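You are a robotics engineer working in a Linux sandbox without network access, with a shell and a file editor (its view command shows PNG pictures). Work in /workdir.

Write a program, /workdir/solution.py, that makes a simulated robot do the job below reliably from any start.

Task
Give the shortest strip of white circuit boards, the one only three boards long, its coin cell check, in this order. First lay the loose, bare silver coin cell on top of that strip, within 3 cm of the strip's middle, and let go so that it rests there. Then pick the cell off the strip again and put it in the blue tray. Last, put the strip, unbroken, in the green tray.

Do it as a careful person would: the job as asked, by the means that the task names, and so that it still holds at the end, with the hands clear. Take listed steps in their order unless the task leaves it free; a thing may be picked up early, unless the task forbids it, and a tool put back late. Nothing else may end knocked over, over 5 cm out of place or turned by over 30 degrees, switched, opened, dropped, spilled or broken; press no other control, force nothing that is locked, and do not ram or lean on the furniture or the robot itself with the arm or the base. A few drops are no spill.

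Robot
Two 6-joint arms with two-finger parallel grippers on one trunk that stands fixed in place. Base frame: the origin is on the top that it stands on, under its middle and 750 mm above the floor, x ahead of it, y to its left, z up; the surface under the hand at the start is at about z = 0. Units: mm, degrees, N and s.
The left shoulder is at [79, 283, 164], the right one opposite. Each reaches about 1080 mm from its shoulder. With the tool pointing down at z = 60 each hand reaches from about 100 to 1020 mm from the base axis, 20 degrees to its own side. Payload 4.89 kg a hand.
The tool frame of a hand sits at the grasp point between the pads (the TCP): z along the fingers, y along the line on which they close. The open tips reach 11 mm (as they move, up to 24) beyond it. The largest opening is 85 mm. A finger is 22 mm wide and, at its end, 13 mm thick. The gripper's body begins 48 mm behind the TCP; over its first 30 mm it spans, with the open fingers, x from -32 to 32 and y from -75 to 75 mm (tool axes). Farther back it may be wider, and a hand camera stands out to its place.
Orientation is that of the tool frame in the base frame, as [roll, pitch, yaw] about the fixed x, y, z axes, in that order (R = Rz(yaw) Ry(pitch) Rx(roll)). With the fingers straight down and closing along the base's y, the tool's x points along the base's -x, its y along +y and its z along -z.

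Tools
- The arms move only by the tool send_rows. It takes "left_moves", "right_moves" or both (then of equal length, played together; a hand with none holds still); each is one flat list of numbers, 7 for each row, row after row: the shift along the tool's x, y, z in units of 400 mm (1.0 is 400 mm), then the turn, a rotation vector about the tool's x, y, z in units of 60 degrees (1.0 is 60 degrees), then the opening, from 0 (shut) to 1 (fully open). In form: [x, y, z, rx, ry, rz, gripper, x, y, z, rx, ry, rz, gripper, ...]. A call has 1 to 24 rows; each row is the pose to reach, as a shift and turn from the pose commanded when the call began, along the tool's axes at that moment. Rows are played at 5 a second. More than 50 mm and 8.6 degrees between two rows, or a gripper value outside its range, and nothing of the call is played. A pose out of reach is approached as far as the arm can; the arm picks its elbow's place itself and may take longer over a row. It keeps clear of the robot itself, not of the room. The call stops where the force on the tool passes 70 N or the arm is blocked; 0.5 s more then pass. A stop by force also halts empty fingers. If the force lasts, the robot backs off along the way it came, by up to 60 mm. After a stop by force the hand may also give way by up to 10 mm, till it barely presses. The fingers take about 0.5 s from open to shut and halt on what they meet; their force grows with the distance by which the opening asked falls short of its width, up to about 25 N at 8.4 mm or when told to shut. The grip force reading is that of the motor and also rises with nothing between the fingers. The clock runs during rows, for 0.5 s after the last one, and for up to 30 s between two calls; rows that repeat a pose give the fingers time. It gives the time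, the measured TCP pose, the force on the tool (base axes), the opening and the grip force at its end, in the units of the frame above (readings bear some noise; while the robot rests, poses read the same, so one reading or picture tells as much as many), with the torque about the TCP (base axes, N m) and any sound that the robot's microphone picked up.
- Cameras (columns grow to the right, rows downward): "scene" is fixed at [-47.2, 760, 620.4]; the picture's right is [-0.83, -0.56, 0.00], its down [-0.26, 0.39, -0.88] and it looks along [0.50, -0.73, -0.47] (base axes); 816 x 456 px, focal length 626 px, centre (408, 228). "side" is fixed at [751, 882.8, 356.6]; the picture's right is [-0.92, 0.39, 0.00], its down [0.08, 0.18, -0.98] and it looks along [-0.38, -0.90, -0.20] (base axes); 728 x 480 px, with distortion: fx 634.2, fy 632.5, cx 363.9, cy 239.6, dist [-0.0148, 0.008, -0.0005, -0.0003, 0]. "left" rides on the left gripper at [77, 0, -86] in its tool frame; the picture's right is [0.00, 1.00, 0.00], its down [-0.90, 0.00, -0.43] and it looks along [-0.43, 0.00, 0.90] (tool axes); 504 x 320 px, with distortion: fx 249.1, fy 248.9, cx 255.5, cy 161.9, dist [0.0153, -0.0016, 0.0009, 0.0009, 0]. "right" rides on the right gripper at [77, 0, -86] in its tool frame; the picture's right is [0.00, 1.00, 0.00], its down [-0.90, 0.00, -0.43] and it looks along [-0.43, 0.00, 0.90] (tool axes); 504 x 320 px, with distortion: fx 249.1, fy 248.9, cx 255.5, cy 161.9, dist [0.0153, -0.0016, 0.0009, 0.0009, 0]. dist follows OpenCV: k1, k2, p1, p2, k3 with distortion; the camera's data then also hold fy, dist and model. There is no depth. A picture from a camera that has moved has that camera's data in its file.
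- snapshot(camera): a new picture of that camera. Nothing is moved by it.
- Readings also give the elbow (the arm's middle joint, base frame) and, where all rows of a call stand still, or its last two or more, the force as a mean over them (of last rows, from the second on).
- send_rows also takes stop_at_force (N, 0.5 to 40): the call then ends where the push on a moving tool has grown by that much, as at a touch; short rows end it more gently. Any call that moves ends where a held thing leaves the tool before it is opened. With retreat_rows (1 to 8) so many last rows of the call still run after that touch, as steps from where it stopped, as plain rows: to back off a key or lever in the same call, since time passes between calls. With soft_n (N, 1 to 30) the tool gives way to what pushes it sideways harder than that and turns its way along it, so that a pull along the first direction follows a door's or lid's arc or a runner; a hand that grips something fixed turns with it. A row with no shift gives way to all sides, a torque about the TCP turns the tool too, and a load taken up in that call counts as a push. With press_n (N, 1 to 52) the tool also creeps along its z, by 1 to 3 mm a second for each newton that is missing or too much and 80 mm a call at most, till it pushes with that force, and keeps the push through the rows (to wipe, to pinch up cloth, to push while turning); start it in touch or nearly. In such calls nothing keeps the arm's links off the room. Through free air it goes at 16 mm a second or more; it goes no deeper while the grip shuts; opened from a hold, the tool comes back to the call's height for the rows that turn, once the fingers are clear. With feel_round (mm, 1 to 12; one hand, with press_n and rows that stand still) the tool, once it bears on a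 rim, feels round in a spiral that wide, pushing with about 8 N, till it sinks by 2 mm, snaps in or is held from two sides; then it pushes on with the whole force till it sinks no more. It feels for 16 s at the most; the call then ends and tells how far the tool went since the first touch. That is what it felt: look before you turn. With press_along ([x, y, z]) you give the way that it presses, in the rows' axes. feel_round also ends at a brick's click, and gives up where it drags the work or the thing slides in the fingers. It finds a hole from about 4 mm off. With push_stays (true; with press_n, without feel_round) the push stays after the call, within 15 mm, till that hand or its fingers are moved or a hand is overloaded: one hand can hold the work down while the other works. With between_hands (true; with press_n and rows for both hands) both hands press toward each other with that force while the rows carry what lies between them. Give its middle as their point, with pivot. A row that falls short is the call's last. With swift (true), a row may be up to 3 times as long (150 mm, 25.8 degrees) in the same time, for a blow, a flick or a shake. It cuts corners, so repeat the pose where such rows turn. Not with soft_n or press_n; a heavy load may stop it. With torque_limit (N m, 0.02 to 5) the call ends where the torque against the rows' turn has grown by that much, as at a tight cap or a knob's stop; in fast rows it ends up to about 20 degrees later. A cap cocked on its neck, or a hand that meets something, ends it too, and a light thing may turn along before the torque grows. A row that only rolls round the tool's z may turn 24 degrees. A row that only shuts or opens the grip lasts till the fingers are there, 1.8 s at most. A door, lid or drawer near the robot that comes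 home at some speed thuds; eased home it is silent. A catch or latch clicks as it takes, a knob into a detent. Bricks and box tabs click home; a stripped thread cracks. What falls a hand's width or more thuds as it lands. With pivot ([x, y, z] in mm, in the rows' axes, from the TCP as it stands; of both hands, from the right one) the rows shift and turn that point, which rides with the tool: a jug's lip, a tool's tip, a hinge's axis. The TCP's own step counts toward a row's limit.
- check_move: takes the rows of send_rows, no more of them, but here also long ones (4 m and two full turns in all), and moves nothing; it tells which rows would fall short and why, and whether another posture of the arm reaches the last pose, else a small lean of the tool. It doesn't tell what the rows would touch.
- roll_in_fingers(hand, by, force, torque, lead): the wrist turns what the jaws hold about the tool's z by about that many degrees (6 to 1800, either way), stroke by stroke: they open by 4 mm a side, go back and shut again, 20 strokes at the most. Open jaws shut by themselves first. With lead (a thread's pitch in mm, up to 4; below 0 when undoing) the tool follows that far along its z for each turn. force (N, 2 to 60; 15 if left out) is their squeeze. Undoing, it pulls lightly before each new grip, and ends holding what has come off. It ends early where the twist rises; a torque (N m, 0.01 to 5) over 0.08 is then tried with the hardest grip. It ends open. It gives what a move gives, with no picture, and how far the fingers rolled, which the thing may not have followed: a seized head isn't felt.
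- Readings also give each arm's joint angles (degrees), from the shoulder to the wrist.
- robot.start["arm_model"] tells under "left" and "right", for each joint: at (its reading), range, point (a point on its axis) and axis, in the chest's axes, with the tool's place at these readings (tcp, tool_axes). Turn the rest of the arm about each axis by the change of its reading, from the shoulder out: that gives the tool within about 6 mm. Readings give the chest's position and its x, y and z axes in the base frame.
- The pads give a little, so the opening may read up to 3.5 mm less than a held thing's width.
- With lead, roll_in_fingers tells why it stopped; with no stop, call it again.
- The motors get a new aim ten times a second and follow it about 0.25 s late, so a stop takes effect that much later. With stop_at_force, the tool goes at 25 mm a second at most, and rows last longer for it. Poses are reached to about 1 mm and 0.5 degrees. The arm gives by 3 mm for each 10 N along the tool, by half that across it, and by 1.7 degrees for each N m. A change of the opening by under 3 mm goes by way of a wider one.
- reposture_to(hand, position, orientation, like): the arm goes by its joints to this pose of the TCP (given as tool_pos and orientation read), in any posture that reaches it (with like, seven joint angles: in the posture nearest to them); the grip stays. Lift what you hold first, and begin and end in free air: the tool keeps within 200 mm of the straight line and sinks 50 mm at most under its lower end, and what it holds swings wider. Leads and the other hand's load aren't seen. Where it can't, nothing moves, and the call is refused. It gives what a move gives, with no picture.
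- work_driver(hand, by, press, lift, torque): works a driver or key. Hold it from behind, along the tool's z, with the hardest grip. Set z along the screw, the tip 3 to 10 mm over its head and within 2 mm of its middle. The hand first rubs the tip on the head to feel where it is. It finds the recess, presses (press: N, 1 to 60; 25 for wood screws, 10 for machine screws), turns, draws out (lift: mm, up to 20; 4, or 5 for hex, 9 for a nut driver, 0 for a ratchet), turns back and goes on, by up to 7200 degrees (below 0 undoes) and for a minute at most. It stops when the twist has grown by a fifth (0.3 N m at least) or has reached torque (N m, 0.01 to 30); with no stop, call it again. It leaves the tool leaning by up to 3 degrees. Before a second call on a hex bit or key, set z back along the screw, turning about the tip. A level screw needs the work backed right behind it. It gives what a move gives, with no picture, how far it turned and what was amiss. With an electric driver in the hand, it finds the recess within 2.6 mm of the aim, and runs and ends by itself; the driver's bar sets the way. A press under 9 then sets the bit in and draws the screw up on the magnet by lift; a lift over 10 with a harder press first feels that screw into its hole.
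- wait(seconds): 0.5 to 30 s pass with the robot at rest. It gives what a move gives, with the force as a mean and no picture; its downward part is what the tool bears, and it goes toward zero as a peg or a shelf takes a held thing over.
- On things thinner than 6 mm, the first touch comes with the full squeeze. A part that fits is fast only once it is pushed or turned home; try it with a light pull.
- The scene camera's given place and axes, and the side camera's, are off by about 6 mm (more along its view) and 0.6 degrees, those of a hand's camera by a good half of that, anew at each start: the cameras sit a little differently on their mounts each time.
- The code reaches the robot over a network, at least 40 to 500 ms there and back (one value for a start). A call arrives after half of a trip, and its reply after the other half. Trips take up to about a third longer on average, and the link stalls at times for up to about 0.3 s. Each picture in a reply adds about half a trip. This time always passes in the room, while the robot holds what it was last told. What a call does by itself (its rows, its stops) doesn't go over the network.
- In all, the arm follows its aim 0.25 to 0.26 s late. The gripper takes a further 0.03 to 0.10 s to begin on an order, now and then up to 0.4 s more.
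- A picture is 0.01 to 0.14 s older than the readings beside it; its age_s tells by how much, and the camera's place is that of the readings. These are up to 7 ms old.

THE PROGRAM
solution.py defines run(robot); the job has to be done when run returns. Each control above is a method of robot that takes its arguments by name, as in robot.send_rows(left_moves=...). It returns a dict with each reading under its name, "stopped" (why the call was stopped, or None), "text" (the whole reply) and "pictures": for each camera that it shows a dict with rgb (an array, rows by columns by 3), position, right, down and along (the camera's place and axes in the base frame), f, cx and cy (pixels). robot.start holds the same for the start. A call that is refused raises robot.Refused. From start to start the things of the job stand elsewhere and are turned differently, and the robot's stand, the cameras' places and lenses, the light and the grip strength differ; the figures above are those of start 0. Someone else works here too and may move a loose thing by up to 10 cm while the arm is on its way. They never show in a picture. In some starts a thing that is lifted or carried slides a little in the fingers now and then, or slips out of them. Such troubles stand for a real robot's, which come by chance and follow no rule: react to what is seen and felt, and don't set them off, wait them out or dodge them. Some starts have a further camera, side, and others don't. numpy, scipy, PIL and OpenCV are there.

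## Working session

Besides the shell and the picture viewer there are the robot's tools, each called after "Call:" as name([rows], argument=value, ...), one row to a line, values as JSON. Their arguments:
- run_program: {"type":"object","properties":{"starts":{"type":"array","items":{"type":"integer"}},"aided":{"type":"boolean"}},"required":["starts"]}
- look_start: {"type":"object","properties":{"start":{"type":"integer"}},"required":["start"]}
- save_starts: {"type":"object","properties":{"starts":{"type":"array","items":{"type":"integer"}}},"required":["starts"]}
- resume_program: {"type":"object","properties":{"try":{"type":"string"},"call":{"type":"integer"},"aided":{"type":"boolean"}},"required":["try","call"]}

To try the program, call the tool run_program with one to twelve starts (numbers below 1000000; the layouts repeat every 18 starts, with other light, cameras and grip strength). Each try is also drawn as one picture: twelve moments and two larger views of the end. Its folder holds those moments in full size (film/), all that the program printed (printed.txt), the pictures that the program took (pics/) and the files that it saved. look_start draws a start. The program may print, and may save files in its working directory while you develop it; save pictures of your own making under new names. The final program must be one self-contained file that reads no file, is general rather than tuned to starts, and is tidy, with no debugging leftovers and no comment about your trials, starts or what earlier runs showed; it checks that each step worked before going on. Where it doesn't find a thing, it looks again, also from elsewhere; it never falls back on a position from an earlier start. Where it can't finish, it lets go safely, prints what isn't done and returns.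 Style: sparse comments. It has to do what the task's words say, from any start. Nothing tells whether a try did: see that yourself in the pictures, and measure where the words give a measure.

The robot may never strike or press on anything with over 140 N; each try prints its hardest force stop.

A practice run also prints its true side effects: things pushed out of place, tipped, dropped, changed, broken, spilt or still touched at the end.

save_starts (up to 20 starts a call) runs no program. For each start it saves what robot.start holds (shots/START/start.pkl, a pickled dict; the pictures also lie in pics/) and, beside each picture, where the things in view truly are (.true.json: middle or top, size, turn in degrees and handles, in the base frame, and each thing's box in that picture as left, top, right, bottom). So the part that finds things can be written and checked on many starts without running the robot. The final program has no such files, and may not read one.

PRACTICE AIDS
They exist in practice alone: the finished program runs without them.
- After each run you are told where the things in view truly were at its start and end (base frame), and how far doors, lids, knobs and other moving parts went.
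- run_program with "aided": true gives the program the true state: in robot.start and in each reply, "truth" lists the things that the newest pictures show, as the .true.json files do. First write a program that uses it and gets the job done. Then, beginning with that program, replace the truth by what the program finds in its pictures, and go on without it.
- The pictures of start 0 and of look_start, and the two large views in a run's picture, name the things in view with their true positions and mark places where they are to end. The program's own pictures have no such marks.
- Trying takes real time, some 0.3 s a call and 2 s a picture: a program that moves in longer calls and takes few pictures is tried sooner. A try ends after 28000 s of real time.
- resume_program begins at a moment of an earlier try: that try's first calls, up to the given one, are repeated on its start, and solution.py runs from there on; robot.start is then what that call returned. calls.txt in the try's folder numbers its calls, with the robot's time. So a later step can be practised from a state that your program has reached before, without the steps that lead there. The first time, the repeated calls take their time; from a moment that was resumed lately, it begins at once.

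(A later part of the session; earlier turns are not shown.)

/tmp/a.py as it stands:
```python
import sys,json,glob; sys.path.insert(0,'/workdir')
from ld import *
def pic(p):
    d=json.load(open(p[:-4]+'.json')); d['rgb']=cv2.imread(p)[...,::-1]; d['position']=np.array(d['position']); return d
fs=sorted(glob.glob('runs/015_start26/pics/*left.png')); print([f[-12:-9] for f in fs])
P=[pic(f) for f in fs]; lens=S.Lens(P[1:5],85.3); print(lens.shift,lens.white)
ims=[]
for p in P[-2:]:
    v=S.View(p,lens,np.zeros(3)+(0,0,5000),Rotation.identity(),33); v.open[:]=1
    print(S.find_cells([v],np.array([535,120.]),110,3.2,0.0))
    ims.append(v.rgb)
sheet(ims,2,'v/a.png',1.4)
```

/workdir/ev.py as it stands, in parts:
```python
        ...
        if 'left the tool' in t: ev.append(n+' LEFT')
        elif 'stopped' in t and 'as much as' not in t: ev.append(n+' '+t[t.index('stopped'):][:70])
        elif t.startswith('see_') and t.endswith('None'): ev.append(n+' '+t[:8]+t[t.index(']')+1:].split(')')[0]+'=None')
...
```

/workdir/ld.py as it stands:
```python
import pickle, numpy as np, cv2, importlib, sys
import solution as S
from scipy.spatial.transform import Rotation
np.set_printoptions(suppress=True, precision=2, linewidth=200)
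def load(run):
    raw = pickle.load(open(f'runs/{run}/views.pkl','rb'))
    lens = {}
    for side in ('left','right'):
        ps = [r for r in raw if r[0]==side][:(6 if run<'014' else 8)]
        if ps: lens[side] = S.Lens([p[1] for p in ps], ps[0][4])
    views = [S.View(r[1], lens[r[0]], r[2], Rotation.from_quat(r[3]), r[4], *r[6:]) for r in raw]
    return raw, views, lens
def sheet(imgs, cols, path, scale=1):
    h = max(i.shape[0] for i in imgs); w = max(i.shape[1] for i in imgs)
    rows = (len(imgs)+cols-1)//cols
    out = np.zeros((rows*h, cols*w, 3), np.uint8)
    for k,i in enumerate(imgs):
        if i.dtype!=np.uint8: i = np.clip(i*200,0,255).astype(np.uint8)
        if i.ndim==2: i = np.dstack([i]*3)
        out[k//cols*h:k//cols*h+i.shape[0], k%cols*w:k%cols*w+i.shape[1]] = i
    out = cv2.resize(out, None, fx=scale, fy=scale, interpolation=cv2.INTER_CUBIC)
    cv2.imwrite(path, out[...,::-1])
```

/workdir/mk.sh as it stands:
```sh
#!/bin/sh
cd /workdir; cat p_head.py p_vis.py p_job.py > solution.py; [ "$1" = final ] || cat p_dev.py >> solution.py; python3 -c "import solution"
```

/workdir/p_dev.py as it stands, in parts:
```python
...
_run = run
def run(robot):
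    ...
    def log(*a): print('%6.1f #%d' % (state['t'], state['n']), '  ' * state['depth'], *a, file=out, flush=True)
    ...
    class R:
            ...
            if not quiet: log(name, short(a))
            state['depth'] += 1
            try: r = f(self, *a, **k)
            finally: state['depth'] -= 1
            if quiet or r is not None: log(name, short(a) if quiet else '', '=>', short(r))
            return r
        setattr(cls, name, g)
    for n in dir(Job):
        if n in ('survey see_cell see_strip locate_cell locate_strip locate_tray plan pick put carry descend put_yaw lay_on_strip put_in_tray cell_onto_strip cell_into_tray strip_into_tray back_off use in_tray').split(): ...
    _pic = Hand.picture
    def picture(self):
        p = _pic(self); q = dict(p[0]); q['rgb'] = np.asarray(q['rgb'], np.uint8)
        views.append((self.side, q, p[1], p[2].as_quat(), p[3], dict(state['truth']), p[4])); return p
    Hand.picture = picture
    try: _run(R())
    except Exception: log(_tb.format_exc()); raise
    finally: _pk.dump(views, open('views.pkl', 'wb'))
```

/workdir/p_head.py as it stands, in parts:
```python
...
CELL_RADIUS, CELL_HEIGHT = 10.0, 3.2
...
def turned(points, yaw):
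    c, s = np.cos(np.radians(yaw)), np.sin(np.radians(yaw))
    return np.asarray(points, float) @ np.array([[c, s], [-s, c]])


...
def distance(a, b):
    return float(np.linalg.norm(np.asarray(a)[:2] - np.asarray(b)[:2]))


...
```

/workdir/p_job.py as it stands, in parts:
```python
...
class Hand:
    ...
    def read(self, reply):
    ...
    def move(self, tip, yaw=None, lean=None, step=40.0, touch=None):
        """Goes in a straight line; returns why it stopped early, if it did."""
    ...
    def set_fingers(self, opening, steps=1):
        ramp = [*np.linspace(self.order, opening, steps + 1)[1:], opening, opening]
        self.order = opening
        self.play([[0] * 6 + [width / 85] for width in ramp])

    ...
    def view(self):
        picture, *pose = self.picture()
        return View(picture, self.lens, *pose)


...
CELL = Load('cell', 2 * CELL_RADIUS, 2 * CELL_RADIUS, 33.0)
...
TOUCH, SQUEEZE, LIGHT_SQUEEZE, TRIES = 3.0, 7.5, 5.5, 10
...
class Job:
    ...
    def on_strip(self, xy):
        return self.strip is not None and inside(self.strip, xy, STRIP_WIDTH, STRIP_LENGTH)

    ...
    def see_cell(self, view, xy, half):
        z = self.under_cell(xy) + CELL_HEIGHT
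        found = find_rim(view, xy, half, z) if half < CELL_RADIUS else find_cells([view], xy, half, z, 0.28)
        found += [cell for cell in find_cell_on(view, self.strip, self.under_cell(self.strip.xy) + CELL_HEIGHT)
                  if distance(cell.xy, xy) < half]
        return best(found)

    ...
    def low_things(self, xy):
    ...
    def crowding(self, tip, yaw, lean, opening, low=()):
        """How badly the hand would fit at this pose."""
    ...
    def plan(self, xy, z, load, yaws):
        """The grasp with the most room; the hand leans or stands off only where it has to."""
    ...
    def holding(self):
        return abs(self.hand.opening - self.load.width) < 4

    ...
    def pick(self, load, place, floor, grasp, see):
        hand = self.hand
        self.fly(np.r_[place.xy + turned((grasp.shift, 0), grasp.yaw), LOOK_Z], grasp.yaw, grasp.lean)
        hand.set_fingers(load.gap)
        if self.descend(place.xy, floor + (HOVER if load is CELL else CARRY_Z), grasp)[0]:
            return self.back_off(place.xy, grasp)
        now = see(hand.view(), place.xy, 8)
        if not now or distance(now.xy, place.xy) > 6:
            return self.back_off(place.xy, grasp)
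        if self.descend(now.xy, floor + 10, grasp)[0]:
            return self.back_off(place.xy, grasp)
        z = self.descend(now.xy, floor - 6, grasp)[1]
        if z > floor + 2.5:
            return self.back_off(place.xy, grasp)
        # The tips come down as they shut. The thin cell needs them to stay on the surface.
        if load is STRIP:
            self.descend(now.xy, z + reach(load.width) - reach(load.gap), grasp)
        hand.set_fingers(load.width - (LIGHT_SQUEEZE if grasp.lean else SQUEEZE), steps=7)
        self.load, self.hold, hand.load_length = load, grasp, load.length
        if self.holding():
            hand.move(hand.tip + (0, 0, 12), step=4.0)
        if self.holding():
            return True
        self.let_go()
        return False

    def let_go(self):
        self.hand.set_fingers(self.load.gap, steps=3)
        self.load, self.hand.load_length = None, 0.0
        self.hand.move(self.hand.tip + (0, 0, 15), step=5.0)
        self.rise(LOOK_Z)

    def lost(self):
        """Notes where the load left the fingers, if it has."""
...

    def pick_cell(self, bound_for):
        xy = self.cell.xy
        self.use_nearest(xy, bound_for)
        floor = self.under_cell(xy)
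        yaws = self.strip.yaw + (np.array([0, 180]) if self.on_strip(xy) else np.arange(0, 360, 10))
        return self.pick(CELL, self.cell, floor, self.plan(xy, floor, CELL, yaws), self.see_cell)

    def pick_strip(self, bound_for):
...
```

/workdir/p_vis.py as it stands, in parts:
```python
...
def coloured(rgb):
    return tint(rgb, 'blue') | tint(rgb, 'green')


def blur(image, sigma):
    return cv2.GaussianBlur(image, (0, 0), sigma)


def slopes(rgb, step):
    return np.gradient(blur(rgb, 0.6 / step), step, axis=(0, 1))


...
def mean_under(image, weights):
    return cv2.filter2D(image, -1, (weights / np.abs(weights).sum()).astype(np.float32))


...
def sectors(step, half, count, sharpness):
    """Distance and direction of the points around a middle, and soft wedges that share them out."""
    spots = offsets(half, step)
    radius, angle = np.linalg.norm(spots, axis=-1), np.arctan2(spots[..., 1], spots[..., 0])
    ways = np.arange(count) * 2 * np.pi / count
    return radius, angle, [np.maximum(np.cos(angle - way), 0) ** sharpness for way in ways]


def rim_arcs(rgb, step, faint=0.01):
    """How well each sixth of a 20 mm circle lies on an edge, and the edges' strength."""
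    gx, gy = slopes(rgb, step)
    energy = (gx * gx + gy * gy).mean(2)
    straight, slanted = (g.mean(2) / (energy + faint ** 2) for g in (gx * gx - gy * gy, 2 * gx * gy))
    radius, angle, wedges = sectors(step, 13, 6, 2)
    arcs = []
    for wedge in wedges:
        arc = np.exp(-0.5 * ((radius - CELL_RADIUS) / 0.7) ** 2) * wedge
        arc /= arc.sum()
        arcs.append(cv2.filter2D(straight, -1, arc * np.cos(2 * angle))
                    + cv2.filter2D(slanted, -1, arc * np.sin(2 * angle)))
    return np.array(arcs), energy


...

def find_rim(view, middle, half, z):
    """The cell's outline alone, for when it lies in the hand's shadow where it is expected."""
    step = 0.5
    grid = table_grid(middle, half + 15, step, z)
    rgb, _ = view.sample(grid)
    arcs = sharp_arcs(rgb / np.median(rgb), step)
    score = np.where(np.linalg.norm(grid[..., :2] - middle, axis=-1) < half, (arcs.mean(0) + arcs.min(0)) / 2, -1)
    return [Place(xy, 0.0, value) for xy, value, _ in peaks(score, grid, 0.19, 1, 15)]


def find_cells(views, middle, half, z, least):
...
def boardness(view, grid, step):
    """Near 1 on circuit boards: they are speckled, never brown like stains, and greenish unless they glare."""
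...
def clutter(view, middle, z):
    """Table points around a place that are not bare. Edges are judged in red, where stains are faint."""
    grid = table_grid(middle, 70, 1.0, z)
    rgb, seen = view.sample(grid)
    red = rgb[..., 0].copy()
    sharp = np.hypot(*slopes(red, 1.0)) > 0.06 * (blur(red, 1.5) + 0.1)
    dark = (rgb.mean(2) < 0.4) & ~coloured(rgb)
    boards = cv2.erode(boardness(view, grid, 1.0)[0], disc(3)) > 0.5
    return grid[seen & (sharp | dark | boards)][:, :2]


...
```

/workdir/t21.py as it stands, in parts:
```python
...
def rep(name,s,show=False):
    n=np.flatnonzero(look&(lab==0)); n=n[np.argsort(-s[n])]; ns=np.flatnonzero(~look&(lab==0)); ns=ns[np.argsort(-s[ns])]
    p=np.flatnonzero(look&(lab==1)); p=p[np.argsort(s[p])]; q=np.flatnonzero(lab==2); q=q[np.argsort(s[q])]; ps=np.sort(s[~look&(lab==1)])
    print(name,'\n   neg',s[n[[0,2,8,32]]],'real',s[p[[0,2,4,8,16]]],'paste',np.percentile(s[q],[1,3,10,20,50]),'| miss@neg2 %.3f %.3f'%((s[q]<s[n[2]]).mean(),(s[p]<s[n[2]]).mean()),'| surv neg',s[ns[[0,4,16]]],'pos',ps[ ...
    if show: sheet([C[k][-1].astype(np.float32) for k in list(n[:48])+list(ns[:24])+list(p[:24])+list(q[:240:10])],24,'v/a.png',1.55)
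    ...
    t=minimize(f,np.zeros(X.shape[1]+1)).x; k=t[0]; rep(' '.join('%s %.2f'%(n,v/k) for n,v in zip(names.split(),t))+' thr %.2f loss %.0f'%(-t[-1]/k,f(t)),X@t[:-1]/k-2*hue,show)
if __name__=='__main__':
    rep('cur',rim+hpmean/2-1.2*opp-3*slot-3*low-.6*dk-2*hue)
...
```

View /workdir/v/a.png

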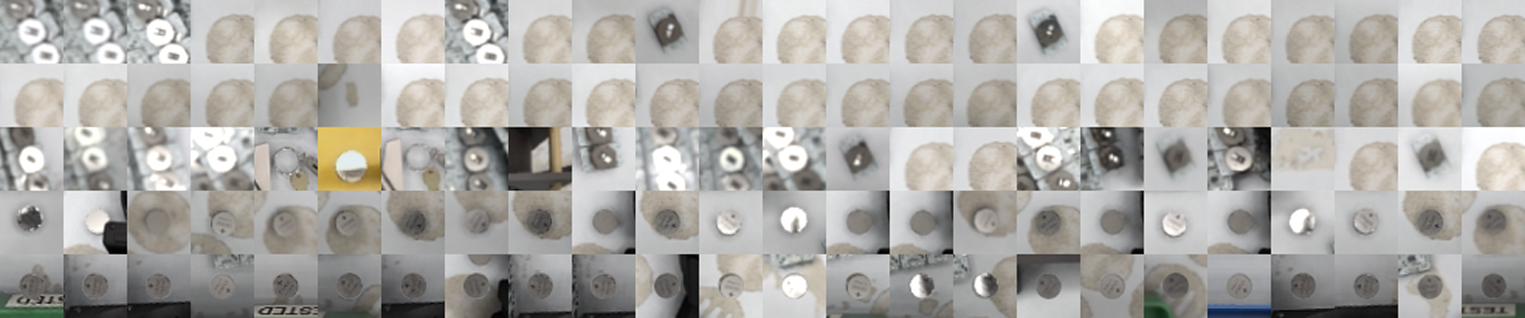

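```bash
cd /workdir && python3 - <<'E'
s=open('p_vis.py').read()
a=s.index('def rim_arcs'); b=s.index('def find_rim')
new='''def edge_energy(image, step):
    return sum(slope ** 2 for slope in slopes(image, step))


def rim_arcs(rgb, step, faint=0.01):
    """How well each sixth of a 20 mm circle lies on an edge."""
    gx, gy = slopes(rgb, step)
    energy = (gx * gx + gy * gy).mean(2) + faint ** 2
    straight, slanted = (gx * gx - gy * gy).mean(2) / energy, (2 * gx * gy).mean(2) / energy
    radius, angle, wedges = sectors(step, 13, 6, 2)
    arcs = []
    for wedge in wedges:
        arc = np.exp(-0.5 * ((radius - CELL_RADIUS) / 0.7) ** 2) * wedge
        arc /= arc.sum()
        arcs.append(cv2.filter2D(straight, -1, arc * np.cos(2 * angle))
                    + cv2.filter2D(slanted, -1, arc * np.sin(2 * angle)))
    return np.array(arcs)


def sharp_arcs(rgb, step):
    """The same without soft edges, such as those of shadows."""
    return rim_arcs(rgb - blur(rgb, 1.5 / step), step, 0.02)


def cell_score(view, grid, step):
    """High on a plain silver disc on open ground; a cell holder has a slot, and board on two sides."""
    rgb, seen = view.sample(grid)
    grey, hue, arcs = rgb.mean(2), coloured(rgb), rim_arcs(rgb, step)
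    radius, _, wedges = sectors(step, 20, 8, 4)
    red = edge_energy(rgb[..., 0].copy(), step)
    busy = red / (red + 0.04 ** 2) + boardness(view, grid, step)[0] / 2
    sides = [mean_under(busy, wedge * (radius > 13.5) * (radius < 19)) for wedge in wedges]
    odd = ((grey < 0.33) & ~hue) | (rgb[..., 0] > 2 * rgb[..., 2])
    level = mean_under(grey, radius < 7.5) + 0.05
    slot = mean_under(np.sqrt(edge_energy(rgb, step).mean(2)), radius < 5) / level
    brown = mean_under(rgb[..., 0] - rgb[..., 2], radius < 7.5) / level
    odd = mean_under(np.float32(odd), (radius > 9) & (radius < 14))
    faults = (np.minimum(sides[:4], sides[4:]).max(0) + 2 * mean_under(np.float32(hue), radius < 7.5)
              + 2.2 * np.maximum(slot - 0.04, 0) + 2 * np.maximum(brown - 0.09, 0)
              + 2 * np.maximum(0.35 - level, 0) + np.maximum(odd - 0.3, 0))
    score = 0.4 * (arcs.min(0) + arcs.mean(0)) + 0.9 * sharp_arcs(rgb, step).mean(0) - faults
    seen = mean_under(np.float32(seen), radius < 12) > 0.99
    return np.where(seen, np.maximum(score, -0.9), -1).astype(np.float32)


'''
s=s[:a]+new+s[b:]
s=s.replace("sharp = np.hypot(*slopes(red, 1.0)) > 0.06","sharp = np.sqrt(edge_energy(red, 1.0)) > 0.06")
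open('p_vis.py','w').write(s)
E
./mk.sh; cat > t22.py <<'E'
exec(open('t21.py').read().split("if __name__")[0])
class V:
    def __init__(s,rgb): s.rgb=rgb
    def sample(s,g): return s.rgb,np.ones(s.rgb.shape[:2],bool)
s=np.array([S.cell_score(V(c[-1].astype(np.float32)),None,1.25)[19:22,19:22].max() for c in C])
rep('impl',s,True)
E
python3 t22.py; python3 /tmp/a.py 2>&1 | cut -c1-200
```

```text
impl 
   neg [0.42 0.37 0.33 0.25] real [0.29 0.41 0.46 0.5  0.58] paste [0.45 0.57 0.76 0.95 1.18] | miss@neg2 0.005 0.011 | surv neg [0.65 0.44 0.33] pos [0.2  0.44 0.63]
['000', '002', '004', '007', '009', '011', '018', '035', '038', '040', '047', '064', '067']
[-1.33  3.71  0.42] [141. 150. 160.]
[Place(xy=array([542.5, 130. ]), yaw=0.0, score=0.41611573100090027), Place(xy=array([511.25, 153.75]), yaw=0.0, score=0.13847582042217255), Place(xy=array([473.75,  22.5 ]), yaw=0.0, score=0.13738918
[Place(xy=array([542.5, 130. ]), yaw=0.0, score=0.3699606657028198), Place(xy=array([612.5, 160. ]), yaw=0.0, score=0.24815747141838074), Place(xy=array([517.5, 150. ]), yaw=0.0, score=0.1155425310134
```

```bash
cd /workdir && python3 - <<'E'
s=open('p_job.py').read()
s=s.replace("find_cells([view], xy, half, z, 0.28)","find_cells([view], xy, half, z, 0.32)")
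s=s.replace("return abs(self.hand.opening - self.load.width) < 4","return -2.5 < self.hand.opening - self.load.width < 4")
s=s.replace("hand.move(hand.tip + (0, 0, 12), step=4.0)","hand.move(hand.tip + (0, 0, 4 if grasp.lean else 12), step=4.0)")
s=s.replace('''        return self.pick(CELL, self.cell, floor, self.plan(xy, floor, CELL, yaws), self.see_cell)
''','''        if not self.pick(CELL, self.cell, floor, self.plan(xy, floor, CELL, yaws), self.see_cell):
            return False
        if self.hold.lean and not self.on_strip(xy):
            self.draw_out(xy, floor)
        return self.load is not None
''')
s=s.replace('''    def pick_cell(self''','''    def draw_out(self, xy, floor):
        """A leaning grip is too poor for carrying: slides the cell to where an upright hand has room."""
        hand, low = self.hand, self.low_things(xy)

        def cost(way):
            sliding = [self.crowding(hand.tip + way * k, hand.yaw, hand.lean, CELL.gap, low) for k in (0.5, 1)]
            return sum(sliding) + self.crowding(np.r_[xy, floor] + way, hand.yaw, 0, CELL.gap, low)
        way = min((np.r_[turned((32, 0), angle), 0] for angle in range(0, 360, 15)), key=cost)
        hand.move(hand.tip + way, step=4.0, touch=TOUCH)
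        self.cell = self.cell._replace(xy=xy + way[:2])
        self.let_go()

    def pick_cell(self''')
open('p_job.py','w').write(s)
s=open('p_dev.py').read()
s=s.replace("back_off use in_tray","back_off use in_tray draw_out")
s=s.replace("    try: _run(R())","""    import os as _os
    rng = np.random.default_rng(int(abs(robot.start['left_contact_force'][0] * 1000 + robot.start['right_contact_force'][1] * 70 + robot.start['left_tool_pos'][0] * 10)))
    todo = dict(FAULTS)
    _carry = Job.carry
    def carry(self, xy, yaw):
        key = 'drop_' + self.load.name + ('2' if self.load is CELL and distance(xy, self.trays['blue'].xy) < 40 else '')
        if todo.get(key) and distance(xy, self.hand.tip) > 50:
            todo[key] -= 1; f = rng.uniform(0.15, 0.85); h = self.hand
            _carry(self, h.tip[:2] + (xy - h.tip[:2]) * f, h.yaw + (yaw - h.yaw) * f)
            if self.load:
                log('FAULT', key, h.tip); o = h.order; h.set_fingers(self.load.width + 1.5); h.set_fingers(o)
                return not self.lost()
            return False
        return _carry(self, xy, yaw)
    Job.carry = carry
    def falsify(cls, name, key, act):
        f = getattr(cls, name)
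        def g(self, *a):
            if todo.get(key):
                todo[key] -= 1; d = turned((rng.uniform(15, 100), 0), rng.uniform(0, 360)); log('FAULT', key, d); act(self, d, *a)
            return f(self, *a)
        setattr(cls, name, g)
    mv = lambda p, d: p._replace(xy=p.xy + d)
    falsify(Job, 'pick_cell', 'cell', lambda j, d, *a: setattr(j, 'cell', mv(j.cell, d)))
    falsify(Job, 'lay_on_strip', 'lay', lambda j, d: setattr(j, 'strip', mv(j.strip, d)))
    falsify(Job, 'pick_strip', 'strip', lambda j, d, *a: setattr(j, 'strip', mv(j.strip, d)))
    falsify(Job, 'put_in_tray', 'tray', lambda j, d, c: j.trays.update({c: mv(j.trays[c], d)}))
    try: _run(R())""")
open('p_dev.py','w').write(s)
open('mk.sh','w').write('''#!/bin/sh
cd /workdir; cat p_head.py p_vis.py p_job.py > solution.py
if [ "$1" != final ]; then echo "FAULTS = dict($1)" >> solution.py; cat p_dev.py >> solution.py; fi
python3 -c "import solution"
''')
s=open('ev.py').read().replace("        elif 'stopped' in t","        elif t.startswith(('FAULT','draw_out (')): ev.append(n+' '+t[:40])\n        elif 'stopped' in t"); open('ev.py','w').write(s)
E
./mk.sh "drop_cell2=1,drop_strip=1"
```

```text
(no output)
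```

Call:
run_program(starts=[1,19,37,29,30,31,33,34], aided=true)

```text
start 1: the program ran to its end; ended at 620 s after 263 calls; force stops 0; side effects: none; picture: runs/016_start1/film.png
truly, at the start (base frame, mm): coin cell middle [466.0, 83.0, 2.0], turned 146.0 degrees; shortest circuit board strip middle [560.0, -13.0, 3.0], turned 9.0 degrees; parts tray middle [695.0, -220.0, 18.0], turned 90.0 degrees; parts tray middle [675.0, -50.0, 18.0], turned 90.0 degrees; camera rig middle [614.0, 227.0, 22.0], turned 90.0 degrees; camera lead middle [545.0, 197.0, 3.0]; clipper lever middle [625.0, -315.0, 7.0], turned to -0.0 degrees (shut 0.0, open 35.0); nail clipper middle [624.0, -316.0, 3.0], turned to 0.0 degrees (shut -100.0, open 100.0); door key middle [636.0, -337.0, 1.0], turned to 0.0 degrees (shut -100.0, open 100.0); key bunch middle [613.0, -349.0, 2.0], turned 90.0 degrees; camera lead middle [514.0, 254.0, 11.0]; plastic pry pick middle [619.0, -371.0, 2.0], turned 90.0 degrees; camera lead middle [516.0, 265.0, 12.0]; bundled lead middle [481.0, 194.0, 11.0], turned 90.0 degrees; small circuit board middle [493.0, 121.0, 3.0], turned -155.0 degrees; mobile phone middle [659.0, -404.0, 5.0], turned 122.0 degrees
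truly, at the end (base frame, mm): coin cell middle [650.0, -132.0, 2.0], turned -134.0 degrees; shortest circuit board strip middle [561.0, -17.0, 3.0], turned 10.0 degrees; parts tray middle [695.0, -220.0, 18.0], turned 90.0 degrees; parts tray middle [675.0, -50.0, 18.0], turned 90.0 degrees; camera lead plug middle [739.0, 21.0, 3.0], turned 90.0 degrees; camera lead middle [730.0, 120.0, 3.0]; camera rig middle [614.0, 227.0, 22.0], turned 90.0 degrees; small circuit board middle [493.0, 121.0, 3.0], turned -155.0 degrees; camera lead middle [545.0, 197.0, 3.0]; fume fan middle [413.0, 16.0, 60.0], turned 92.0 degrees; fan rotor middle [412.0, 16.0, 60.0], turned to 0.0 degrees (shut 0.0, open 360.0); strip of 14 circuit boards middle [423.0, -386.0, 3.0], turned -93.0 degrees; strip of 13 circuit boards middle [437.0, -346.0, 15.0], turned -94.0 degrees; strip of 13 circuit boards middle [435.0, -357.0, 9.0], turned 88.0 degrees; bundled lead middle [481.0, 194.0, 11.0], turned 90.0 degrees; strip of 13 circuit boards middle [416.0, -317.0, 27.0], turned 74.0 degrees
truly, parts that move: clipper lever turns from 0 (shut) to 35 (open) degrees: -0 at the start, -0 to -0 on the way, -0 at the end; nail clipper turns from -100 (shut) to 100 (open) degrees: 0 at the start, 0 to 0 on the way, 0 at the end; door key turns from -100 (shut) to 100 (open) degrees: 0 at the start, 0 to 0 on the way, 0 at the end; tester arm turns from -40 (shut) to 0 (open) degrees: -40 at the start, -40 to -40 on the way, -40 at the end; fan rotor turns from 0 (shut) to 360 (open) degrees: 0 at the start, 0 to 0 on the way, 0 at the end; record button slides from 0 (shut) to 2 (open) mm: -0 at the start, -0 to -0 on the way, -0 at the end; socket switch turns from -11 (shut) to 11 (open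) degrees: -11 at the start, -11 to -11 on the way, -11 at the end; meter needle turns from 0 (shut) to 86 (open) degrees: -0 at the start, -0 to -0 on the way, -0 at the end
The cell slipped out of the fingers.
The cell slipped out of the fingers.
Stopped: the cell is nowhere to be seen. Not done: put the cell in the blue tray; put the strip in the green tray; see that the cell is still in the blue tray.

start 19: the program ran to its end; ended at 519 s after 229 calls; force stops 0; side effects: none; picture: runs/016_start19/film.png
truly, at the start (base frame, mm): coin cell middle [466.0, 83.0, 2.0], turned 146.0 degrees; shortest circuit board strip middle [560.0, -13.0, 3.0], turned 9.0 degrees; parts tray middle [695.0, -220.0, 18.0], turned 90.0 degrees; parts tray middle [675.0, -50.0, 18.0], turned 90.0 degrees; camera rig middle [614.0, 227.0, 22.0], turned 90.0 degrees; record button middle [435.0, 283.0, 42.0], slid to -0.0 (shut 0.0, open 2.0); camera lead middle [516.0, 265.0, 12.0]; camera lead middle [514.0, 253.0, 11.0]; camera lead middle [545.0, 196.0, 3.0]; camera lead middle [523.0, 269.0, 3.0]; bundled lead middle [481.0, 194.0, 11.0], turned 90.0 degrees; recorder box middle [439.0, 282.0, 21.0], turned 70.0 degrees; strip of 14 circuit boards middle [423.0, -251.0, 17.0], turned -82.0 degrees; strip of 13 circuit boards middle [416.0, -318.0, 27.0], turned 74.0 degrees; strip of 15 circuit boards middle [431.0, -248.0, 9.0], turned -87.0 degrees; strip of 14 circuit boards middle [429.0, -310.0, 16.0], turned -91.0 degrees
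truly, at the end (base frame, mm): coin cell middle [654.0, -138.0, 2.0], turned 134.0 degrees; shortest circuit board strip middle [561.0, -13.0, 3.0], turned 9.0 degrees; parts tray middle [695.0, -220.0, 18.0], turned 90.0 degrees; parts tray middle [675.0, -50.0, 18.0], turned 90.0 degrees; camera lead plug middle [739.0, 20.0, 3.0], turned 90.0 degrees; camera lead middle [730.0, 120.0, 3.0]; camera rig middle [614.0, 227.0, 22.0], turned 90.0 degrees; small circuit board middle [493.0, 121.0, 3.0], turned -155.0 degrees; fume fan middle [413.0, 15.0, 60.0], turned 92.0 degrees; fan rotor middle [412.0, 15.0, 60.0], turned to 0.0 degrees (shut 0.0, open 360.0); strip of 14 circuit boards middle [422.0, -386.0, 3.0], turned -93.0 degrees; strip of 13 circuit boards middle [437.0, -346.0, 15.0], turned -94.0 degrees; strip of 13 circuit boards middle [435.0, -357.0, 9.0], turned 88.0 degrees; strip of 13 circuit boards middle [416.0, -318.0, 27.0], turned 74.0 degrees; bundled lead middle [481.0, 194.0, 11.0], turned 90.0 degrees; strip of 14 circuit boards middle [443.0, -350.0, 3.0], turned -92.0 degrees
truly, parts that move: record button slides from 0 (shut) to 2 (open) mm: -0 at the start, -0 to -0 on the way, -0 at the end; tester arm turns from -40 (shut) to 0 (open) degrees: -40 at the start, -40 to -40 on the way, -40 at the end; clipper lever turns from 0 (shut) to 35 (open) degrees: -0 at the start, -0 to -0 on the way, -0 at the end; nail clipper turns from -100 (shut) to 100 (open) degrees: 0 at the start, 0 to 0 on the way, 0 at the end; door key turns from -100 (shut) to 100 (open) degrees: 0 at the start, 0 to 0 on the way, 0 at the end; fan rotor turns from 0 (shut) to 360 (open) degrees: 0 at the start, 0 to 0 on the way, 0 at the end; socket switch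 turns from -11 (shut) to 11 (open) degrees: -11 at the start, -11 to -11 on the way, -11 at the end; meter needle turns from 0 (shut) to 86 (open) degrees: -0 at the start, -0 to -0 on the way, -0 at the end
The cell slipped out of the fingers.
Stopped: the cell is nowhere to be seen. Not done: put the cell in the blue tray; put the strip in the green tray; see that the cell is still in the blue tray.

start 37: the program ran to its end; ended at 472 s after 221 calls; force stops 0; side effects: none; picture: runs/016_start37/film.png
truly, at the start (base frame, mm): coin cell middle [466.0, 83.0, 2.0], turned 146.0 degrees; shortest circuit board strip middle [560.0, -13.0, 3.0], turned 9.0 degrees; parts tray middle [695.0, -220.0, 18.0], turned 90.0 degrees; parts tray middle [675.0, -50.0, 18.0], turned 90.0 degrees; camera rig middle [614.0, 227.0, 22.0], turned 90.0 degrees; camera lead middle [545.0, 196.0, 3.0]; clipper lever middle [625.0, -315.0, 7.0], turned to -0.0 degrees (shut 0.0, open 35.0); small circuit board middle [493.0, 121.0, 3.0], turned -155.0 degrees; camera lead middle [514.0, 253.0, 11.0]; bundled lead middle [481.0, 194.0, 11.0], turned 90.0 degrees; nail clipper middle [624.0, -316.0, 3.0], turned to 0.0 degrees (shut -100.0, open 100.0); camera lead middle [730.0, 120.0, 3.0]; camera lead middle [516.0, 265.0, 12.0]; key bunch middle [612.0, -349.0, 2.0], turned 90.0 degrees; door key middle [635.0, -338.0, 1.0], turned to 0.0 degrees (shut -100.0, open 100.0); camera lead middle [523.0, 269.0, 3.0]
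truly, at the end (base frame, mm): coin cell middle [680.0, -180.0, 6.0], turned 160.0 degrees; shortest circuit board strip middle [599.0, -36.0, 3.0], turned 4.0 degrees; parts tray middle [695.0, -220.0, 18.0], turned 90.0 degrees; parts tray middle [674.0, -50.0, 18.0], turned 90.0 degrees; camera lead plug middle [739.0, 20.0, 3.0], turned 90.0 degrees; strip of 7 circuit boards middle [491.0, 474.0, 22.0], turned -127.0 degrees; strip of 13 circuit boards middle [526.0, 452.0, 16.0], turned -123.0 degrees; camera lead middle [730.0, 120.0, 3.0]; strip of 13 circuit boards middle [544.0, 440.0, 9.0], turned -125.0 degrees; tester arm middle [362.0, 657.0, 55.0], turned to -40.0 degrees (shut -40.0, open 0.0); power bank lead middle [414.0, 354.0, 6.0]; strip of 14 circuit boards middle [559.0, 469.0, 3.0], turned 54.0 degrees; strip of 14 circuit boards middle [553.0, 421.0, 3.0], turned -125.0 degrees; strip of 10 circuit boards middle [537.0, 374.0, 9.0], turned -125.0 degrees; record button middle [435.0, 283.0, 42.0], slid to -0.0 (shut 0.0, open 2.0); strip of 14 circuit boards middle [583.0, 500.0, 3.0], turned -126.0 degrees
truly, parts that move: clipper lever turns from 0 (shut) to 35 (open) degrees: -0 at the start, -0 to -0 on the way, -0 at the end; nail clipper turns from -100 (shut) to 100 (open) degrees: 0 at the start, 0 to 0 on the way, 0 at the end; door key turns from -100 (shut) to 100 (open) degrees: 0 at the start, 0 to 0 on the way, 0 at the end; tester arm turns from -40 (shut) to 0 (open) degrees: -40 at the start, -40 to -40 on the way, -40 at the end; fan rotor turns from 0 (shut) to 360 (open) degrees: 0 at the start, 0 to 0 on the way, 0 at the end; record button slides from 0 (shut) to 2 (open) mm: -0 at the start, -0 to -0 on the way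, -0 at the end; socket switch turns from -11 (shut) to 11 (open) degrees: -11 at the start, -11 to -11 on the way, -11 at the end
The cell slipped out of the fingers.
The strip slipped out of the fingers.
Stopped: the strip does not get into the green tray. Not done: put the strip in the green tray; see that the cell is still in the blue tray.

start 29: the program ran to its end; ended at 310 s after 176 calls; force stops 0; side effects: none; picture: runs/016_start29/film.png
truly, at the start (base frame, mm): coin cell middle [485.0, 205.0, 2.0], turned 149.0 degrees; shortest circuit board strip middle [510.0, 137.0, 3.0], turned 9.0 degrees; parts tray middle [645.0, -70.0, 18.0], turned 90.0 degrees; parts tray middle [625.0, 100.0, 18.0], turned 90.0 degrees; camera rig middle [564.0, 377.0, 22.0], turned 90.0 degrees; camera lead middle [466.0, 415.0, 12.0]; camera lead middle [464.0, 403.0, 11.0]; camera lead middle [495.0, 346.0, 3.0]; camera lead middle [473.0, 419.0, 3.0]; record button middle [385.0, 433.0, 42.0], slid to -0.0 (shut 0.0, open 2.0); bundled lead middle [431.0, 344.0, 11.0], turned 90.0 degrees; strip of 12 circuit boards middle [505.0, 512.0, 3.0], turned -123.0 degrees; strip of 10 circuit boards middle [487.0, 524.0, 9.0], turned -125.0 degrees; recorder box middle [389.0, 432.0, 21.0], turned 70.0 degrees; clipper lever middle [575.0, -165.0, 7.0], turned to -0.0 degrees (shut 0.0, open 35.0); small circuit board middle [443.0, 271.0, 3.0], turned -155.0 degrees
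truly, at the end (base frame, mm): coin cell middle [645.0, -69.0, 6.0], turned 112.0 degrees; shortest circuit board strip middle [612.0, 112.0, 7.0], turned 149.0 degrees; parts tray middle [645.0, -70.0, 18.0], turned 90.0 degrees; parts tray middle [619.0, 100.0, 18.0], turned 89.0 degrees; clipper lever middle [575.0, -165.0, 7.0], turned to -0.0 degrees (shut 0.0, open 35.0); nail clipper middle [574.0, -166.0, 3.0], turned to 0.0 degrees (shut -100.0, open 100.0); door key middle [585.0, -188.0, 1.0], turned to 0.0 degrees (shut -100.0, open 100.0); parts tray middle [410.0, -560.0, 18.0], turned 87.0 degrees; key bunch middle [562.0, -199.0, 2.0], turned 90.0 degrees; plastic pry pick middle [569.0, -221.0, 2.0], turned 90.0 degrees; mobile phone middle [609.0, -254.0, 5.0], turned 122.0 degrees; camera lead plug middle [689.0, 170.0, 3.0], turned 90.0 degrees; strip of 15 circuit boards middle [392.0, -121.0, 4.0], turned -87.0 degrees; strip of 15 circuit boards middle [381.0, -98.0, 9.0], turned -87.0 degrees; strip of 14 circuit boards middle [373.0, -101.0, 17.0], turned -82.0 degrees; strip of 14 circuit boards middle [383.0, -77.0, 3.0], turned -82.0 degrees
truly, parts that move: record button slides from 0 (shut) to 2 (open) mm: -0 at the start, -0 to -0 on the way, -0 at the end; clipper lever turns from 0 (shut) to 35 (open) degrees: -0 at the start, -0 to -0 on the way, -0 at the end; door key turns from -100 (shut) to 100 (open) degrees: 0 at the start, 0 to 0 on the way, 0 at the end; nail clipper turns from -100 (shut) to 100 (open) degrees: 0 at the start, 0 to 0 on the way, 0 at the end; fan rotor turns from 0 (shut) to 360 (open) degrees: 0 at the start, 0 to 0 on the way, 0 at the end; socket switch turns from -11 (shut) to 11 (open) degrees: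 -11 at the start, -11 to -11 on the way, -11 at the end
The cell slipped out of the fingers.
The strip slipped out of the fingers.
Done: the cell was laid on the strip and is in the blue tray; the strip is in the green tray.

start 30: the program ran to its end; ended at 266 s after 130 calls; force stops 0; side effects: none; picture: runs/016_start30/film.png
truly, at the start (base frame, mm): coin cell middle [493.0, -8.0, 2.0], turned 75.0 degrees; shortest circuit board strip middle [510.0, 87.0, 3.0], turned 9.0 degrees; parts tray middle [645.0, -120.0, 18.0], turned 90.0 degrees; parts tray middle [625.0, 50.0, 18.0], turned 90.0 degrees; key bunch middle [562.0, -249.0, 2.0], turned 90.0 degrees; clipper lever middle [575.0, -215.0, 7.0], turned to -0.0 degrees (shut 0.0, open 35.0); plastic pry pick middle [569.0, -271.0, 2.0], turned 90.0 degrees; strip of 13 circuit boards middle [387.0, -246.0, 15.0], turned -94.0 degrees; strip of 13 circuit boards middle [366.0, -218.0, 27.0], turned 74.0 degrees; nail clipper middle [574.0, -216.0, 3.0], turned to 0.0 degrees (shut -100.0, open 100.0); door key middle [585.0, -238.0, 1.0], turned to 0.0 degrees (shut -100.0, open 100.0); strip of 14 circuit boards middle [379.0, -210.0, 16.0], turned -91.0 degrees; strip of 13 circuit boards middle [385.0, -257.0, 9.0], turned 88.0 degrees; strip of 14 circuit boards middle [390.0, -215.0, 9.0], turned 91.0 degrees; strip of 14 circuit boards middle [393.0, -250.0, 3.0], turned -92.0 degrees; strip of 15 circuit boards middle [392.0, -208.0, 3.0], turned -89.0 degrees
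truly, at the end (base frame, mm): coin cell middle [645.0, -117.0, 6.0], turned 135.0 degrees; shortest circuit board strip middle [595.0, 45.0, 7.0], turned 1.0 degrees; parts tray middle [645.0, -120.0, 18.0], turned 90.0 degrees; parts tray middle [624.0, 50.0, 18.0], turned 90.0 degrees; clipper lever middle [575.0, -215.0, 7.0], turned to -0.0 degrees (shut 0.0, open 35.0); nail clipper middle [574.0, -216.0, 3.0], turned to 0.0 degrees (shut -100.0, open 100.0); door key middle [585.0, -238.0, 1.0], turned to 0.0 degrees (shut -100.0, open 100.0); key bunch middle [562.0, -249.0, 2.0], turned 90.0 degrees; parts tray middle [410.0, -610.0, 18.0], turned 87.0 degrees; plastic pry pick middle [569.0, -271.0, 2.0], turned 90.0 degrees; mobile phone middle [609.0, -304.0, 5.0], turned 122.0 degrees; strip of 14 circuit boards middle [372.0, -286.0, 3.0], turned -93.0 degrees; camera lead plug middle [689.0, 120.0, 3.0], turned 90.0 degrees; strip of 13 circuit boards middle [385.0, -257.0, 9.0], turned 88.0 degrees; strip of 13 circuit boards middle [387.0, -246.0, 15.0], turned -94.0 degrees; strip of 14 circuit boards middle [393.0, -250.0, 3.0], turned -92.0 degrees
truly, parts that move: clipper lever turns from 0 (shut) to 35 (open) degrees: -0 at the start, -0 to -0 on the way, -0 at the end; nail clipper turns from -100 (shut) to 100 (open) degrees: 0 at the start, 0 to 0 on the way, 0 at the end; door key turns from -100 (shut) to 100 (open) degrees: 0 at the start, 0 to 0 on the way, 0 at the end; record button slides from 0 (shut) to 2 (open) mm: -0 at the start, -0 to -0 on the way, -0 at the end; fan rotor turns from 0 (shut) to 360 (open) degrees: 0 at the start, 0 to 0 on the way, 0 at the end; socket switch turns from -11 (shut) to 11 (open) degrees: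 -11 at the start, -11 to -11 on the way, -11 at the end; key link turns from -80 (shut) to 80 (open) degrees: 0 at the start, 0 to 0 on the way, 0 at the end
The cell slipped out of the fingers.
The strip slipped out of the fingers.
Done: the cell was laid on the strip and is in the blue tray; the strip is in the green tray.

start 31: the program ran to its end; ended at 348 s after 211 calls; force stops 0; side effects: none; picture: runs/016_start31/film.png
truly, at the start (base frame, mm): coin cell middle [608.0, 285.0, 2.0], turned 156.0 degrees; shortest circuit board strip middle [510.0, 137.0, 3.0], turned 9.0 degrees; parts tray middle [645.0, -70.0, 18.0], turned 90.0 degrees; parts tray middle [625.0, 100.0, 18.0], turned 90.0 degrees; camera lead middle [466.0, 415.0, 12.0]; camera rig middle [564.0, 377.0, 22.0], turned 90.0 degrees; record button middle [385.0, 434.0, 42.0], slid to -0.0 (shut 0.0, open 2.0); camera lead middle [464.0, 404.0, 11.0]; camera lead middle [473.0, 419.0, 3.0]; camera lead middle [495.0, 347.0, 3.0]; recorder box middle [389.0, 432.0, 21.0], turned 70.0 degrees; bundled lead middle [431.0, 344.0, 11.0], turned 90.0 degrees; strip of 12 circuit boards middle [504.0, 512.0, 3.0], turned -123.0 degrees; strip of 10 circuit boards middle [487.0, 524.0, 9.0], turned -125.0 degrees; clipper lever middle [575.0, -165.0, 7.0], turned to -0.0 degrees (shut 0.0, open 35.0); nail clipper middle [574.0, -166.0, 3.0], turned to 0.0 degrees (shut -100.0, open 100.0)
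truly, at the end (base frame, mm): coin cell middle [627.0, -18.0, 6.0], turned -133.0 degrees; shortest circuit board strip middle [532.0, 100.0, 3.0], turned -153.0 degrees; parts tray middle [645.0, -70.0, 18.0], turned 90.0 degrees; parts tray middle [625.0, 100.0, 18.0], turned 90.0 degrees; strip of 11 circuit boards middle [349.0, -17.0, 16.0], turned 120.0 degrees; strip of 10 circuit boards middle [349.0, -8.0, 9.0], turned -78.0 degrees; fume fan middle [363.0, 166.0, 60.0], turned 92.0 degrees; fan rotor middle [362.0, 166.0, 60.0], turned to 0.0 degrees (shut 0.0, open 360.0); strip of 8 circuit boards middle [345.0, 18.0, 7.0], turned -77.0 degrees; strip of 6 circuit boards middle [352.0, 101.0, 17.0], turned -86.0 degrees; strip of 14 circuit boards middle [385.0, -41.0, 3.0], turned 100.0 degrees; strip of 12 circuit boards middle [340.0, 39.0, 3.0], turned -77.0 degrees; strip of 9 circuit boards middle [330.0, -15.0, 3.0], turned 100.0 degrees; strip of 14 circuit boards middle [373.0, -101.0, 17.0], turned -82.0 degrees; strip of 9 circuit boards middle [314.0, 54.0, 8.0], turned 107.0 degrees; strip of 14 circuit boards middle [383.0, -77.0, 3.0], turned -82.0 degrees
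truly, parts that move: record button slides from 0 (shut) to 2 (open) mm: -0 at the start, -0 to -0 on the way, -0 at the end; clipper lever turns from 0 (shut) to 35 (open) degrees: -0 at the start, -0 to -0 on the way, -0 at the end; nail clipper turns from -100 (shut) to 100 (open) degrees: 0 at the start, 0 to 0 on the way, 0 at the end; door key turns from -100 (shut) to 100 (open) degrees: 0 at the start, 0 to 0 on the way, 0 at the end; fan rotor turns from 0 (shut) to 360 (open) degrees: 0 at the start, 0 to 0 on the way, 0 at the end; socket switch turns from -11 (shut) to 11 (open) degrees: -11 at the start, -11 to -11 on the way, -11 at the end
The cell slipped out of the fingers.
The strip slipped out of the fingers.
Stopped: the strip is nowhere to be seen. Not done: put the strip in the green tray; see that the cell is still in the blue tray.

start 33: the program ran to its end; ended at 484 s after 226 calls; force stops 0; side effects: none; picture: runs/016_start33/film.png
truly, at the start (base frame, mm): coin cell middle [635.0, 184.0, 2.0], turned -179.0 degrees; shortest circuit board strip middle [560.0, 87.0, 3.0], turned 9.0 degrees; parts tray middle [695.0, -120.0, 18.0], turned 90.0 degrees; parts tray middle [675.0, 50.0, 18.0], turned 90.0 degrees; clipper lever middle [625.0, -215.0, 7.0], turned to -0.0 degrees (shut 0.0, open 35.0); nail clipper middle [624.0, -216.0, 3.0], turned to 0.0 degrees (shut -100.0, open 100.0); door key middle [635.0, -238.0, 1.0], turned to 0.0 degrees (shut -100.0, open 100.0); key bunch middle [612.0, -249.0, 2.0], turned 90.0 degrees; plastic pry pick middle [619.0, -271.0, 2.0], turned 90.0 degrees; mobile phone middle [659.0, -304.0, 5.0], turned 122.0 degrees; strip of 14 circuit boards middle [429.0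, -210.0, 16.0], turned -91.0 degrees; strip of 13 circuit boards middle [437.0, -246.0, 15.0], turned -94.0 degrees; strip of 14 circuit boards middle [440.0, -215.0, 9.0], turned 91.0 degrees; strip of 13 circuit boards middle [416.0, -218.0, 27.0], turned 74.0 degrees; strip of 15 circuit boards middle [442.0, -171.0, 4.0], turned -87.0 degrees; strip of 15 circuit boards middle [442.0, -208.0, 3.0], turned -89.0 degrees
truly, at the end (base frame, mm): coin cell middle [634.0, -13.0, 13.0], turned -54.0 degrees; shortest circuit board strip middle [558.0, 89.0, 3.0], turned 10.0 degrees; parts tray middle [695.0, -120.0, 18.0], turned 90.0 degrees; parts tray middle [675.0, 50.0, 18.0], turned 90.0 degrees; parts tray middle [460.0, -610.0, 18.0], turned 87.0 degrees; record button middle [435.0, 383.0, 42.0], slid to -0.0 (shut 0.0, open 2.0); recorder box middle [439.0, 382.0, 21.0], turned 70.0 degrees; power bank lead middle [414.0, 454.0, 6.0]; strip of 7 circuit boards middle [491.0, 574.0, 22.0], turned -127.0 degrees; strip of 10 circuit boards middle [537.0, 474.0, 9.0], turned -125.0 degrees; strip of 13 circuit boards middle [526.0, 552.0, 16.0], turned -123.0 degrees; strip of 14 circuit boards middle [422.0, -286.0, 3.0], turned -93.0 degrees; strip of 13 circuit boards middle [544.0, 540.0, 9.0], turned -125.0 degrees; strip of 12 circuit boards middle [555.0, 462.0, 3.0], turned -123.0 degrees; camera lead middle [516.0, 365.0, 12.0]; strip of 14 circuit boards middle [553.0, 521.0, 3.0], turned -125.0 degrees
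truly, parts that move: clipper lever turns from 0 (shut) to 35 (open) degrees: -0 at the start, -0 to -0 on the way, -0 at the end; nail clipper turns from -100 (shut) to 100 (open) degrees: 0 at the start, 0 to 0 on the way, 0 at the end; door key turns from -100 (shut) to 100 (open) degrees: 0 at the start, 0 to 0 on the way, 0 at the end; record button slides from 0 (shut) to 2 (open) mm: -0 at the start, -0 to -0 on the way, -0 at the end; fan rotor turns from 0 (shut) to 360 (open) degrees: 0 at the start, 0 to 0 on the way, 0 at the end; socket switch turns from -11 (shut) to 11 (open) degrees: -11 at the start, -11 to -11 on the way, -11 at the end; tester arm turns from -40 (shut) to 0 (open) degrees: -40 at the start, -40 to -40 on the way, -40 at the end
The cell slipped out of the fingers.
Stopped: the cell is nowhere to be seen. Not done: put the cell in the blue tray; put the strip in the green tray; see that the cell is still in the blue tray.

start 34: the program ran to its end; ended at 323 s after 157 calls; force stops 0; side effects: none; picture: runs/016_start34/film.png
truly, at the start (base frame, mm): coin cell middle [519.0, 55.0, 2.0], turned -32.0 degrees; shortest circuit board strip middle [560.0, 87.0, 3.0], turned 9.0 degrees; parts tray middle [695.0, -120.0, 18.0], turned 90.0 degrees; parts tray middle [675.0, 50.0, 18.0], turned 90.0 degrees; fume fan middle [413.0, 115.0, 60.0], turned 92.0 degrees; fan rotor middle [412.0, 115.0, 60.0], turned to 0.0 degrees (shut 0.0, open 360.0); strip of 13 circuit boards middle [416.0, -218.0, 27.0], turned 74.0 degrees; strip of 14 circuit boards middle [429.0, -210.0, 16.0], turned -91.0 degrees; strip of 13 circuit boards middle [437.0, -246.0, 15.0], turned -94.0 degrees; strip of 14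 circuit boards middle [440.0, -215.0, 9.0], turned 91.0 degrees; strip of 14 circuit boards middle [423.0, -151.0, 17.0], turned -82.0 degrees; strip of 15 circuit boards middle [442.0, -208.0, 3.0], turned -89.0 degrees; strip of 11 circuit boards middle [395.0, -182.0, 23.0], turned 87.0 degrees; strip of 14 circuit boards middle [421.0, -181.0, 12.0], turned 94.0 degrees; strip of 15 circuit boards middle [442.0, -171.0, 4.0], turned -87.0 degrees; strip of 13 circuit boards middle [435.0, -257.0, 9.0], turned 88.0 degrees
truly, at the end (base frame, mm): coin cell middle [664.0, -77.0, 6.0], turned 33.0 degrees; shortest circuit board strip middle [670.0, 50.0, 7.0], turned 144.0 degrees; parts tray middle [695.0, -120.0, 18.0], turned 90.0 degrees; parts tray middle [675.0, 50.0, 18.0], turned 90.0 degrees; record button middle [435.0, 383.0, 42.0], slid to -0.0 (shut 0.0, open 2.0); clipper lever middle [625.0, -215.0, 7.0], turned to -0.0 degrees (shut 0.0, open 35.0); nail clipper middle [624.0, -216.0, 3.0], turned to 0.0 degrees (shut -100.0, open 100.0); recorder box middle [439.0, 382.0, 21.0], turned 70.0 degrees; power bank lead middle [414.0, 454.0, 6.0]; strip of 7 circuit boards middle [491.0, 574.0, 22.0], turned -127.0 degrees; door key middle [635.0, -238.0, 1.0], turned to 0.0 degrees (shut -100.0, open 100.0); strip of 13 circuit boards middle [526.0, 552.0, 16.0], turned -123.0 degrees; strip of 10 circuit boards middle [537.0, 474.0, 9.0], turned -125.0 degrees; key bunch middle [612.0, -249.0, 2.0], turned 90.0 degrees; strip of 13 circuit boards middle [544.0, 540.0, 9.0], turned -125.0 degrees; plastic pry pick middle [619.0, -271.0, 2.0], turned 90.0 degrees
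truly, parts that move: fan rotor turns from 0 (shut) to 360 (open) degrees: 0 at the start, 0 to 0 on the way, 0 at the end; record button slides from 0 (shut) to 2 (open) mm: -0 at the start, -0 to -0 on the way, -0 at the end; clipper lever turns from 0 (shut) to 35 (open) degrees: -0 at the start, -0 to -0 on the way, -0 at the end; door key turns from -100 (shut) to 100 (open) degrees: 0 at the start, 0 to 0 on the way, 0 at the end; nail clipper turns from -100 (shut) to 100 (open) degrees: 0 at the start, 0 to 0 on the way, 0 at the end; socket switch turns from -11 (shut) to 11 (open) degrees: -11 at the start, -11 to -11 on the way, -11 at the end
The cell slipped out of the fingers.
The strip slipped out of the fingers.
Done: the cell was laid on the strip and is in the blue tray; the strip is in the green tray.
```

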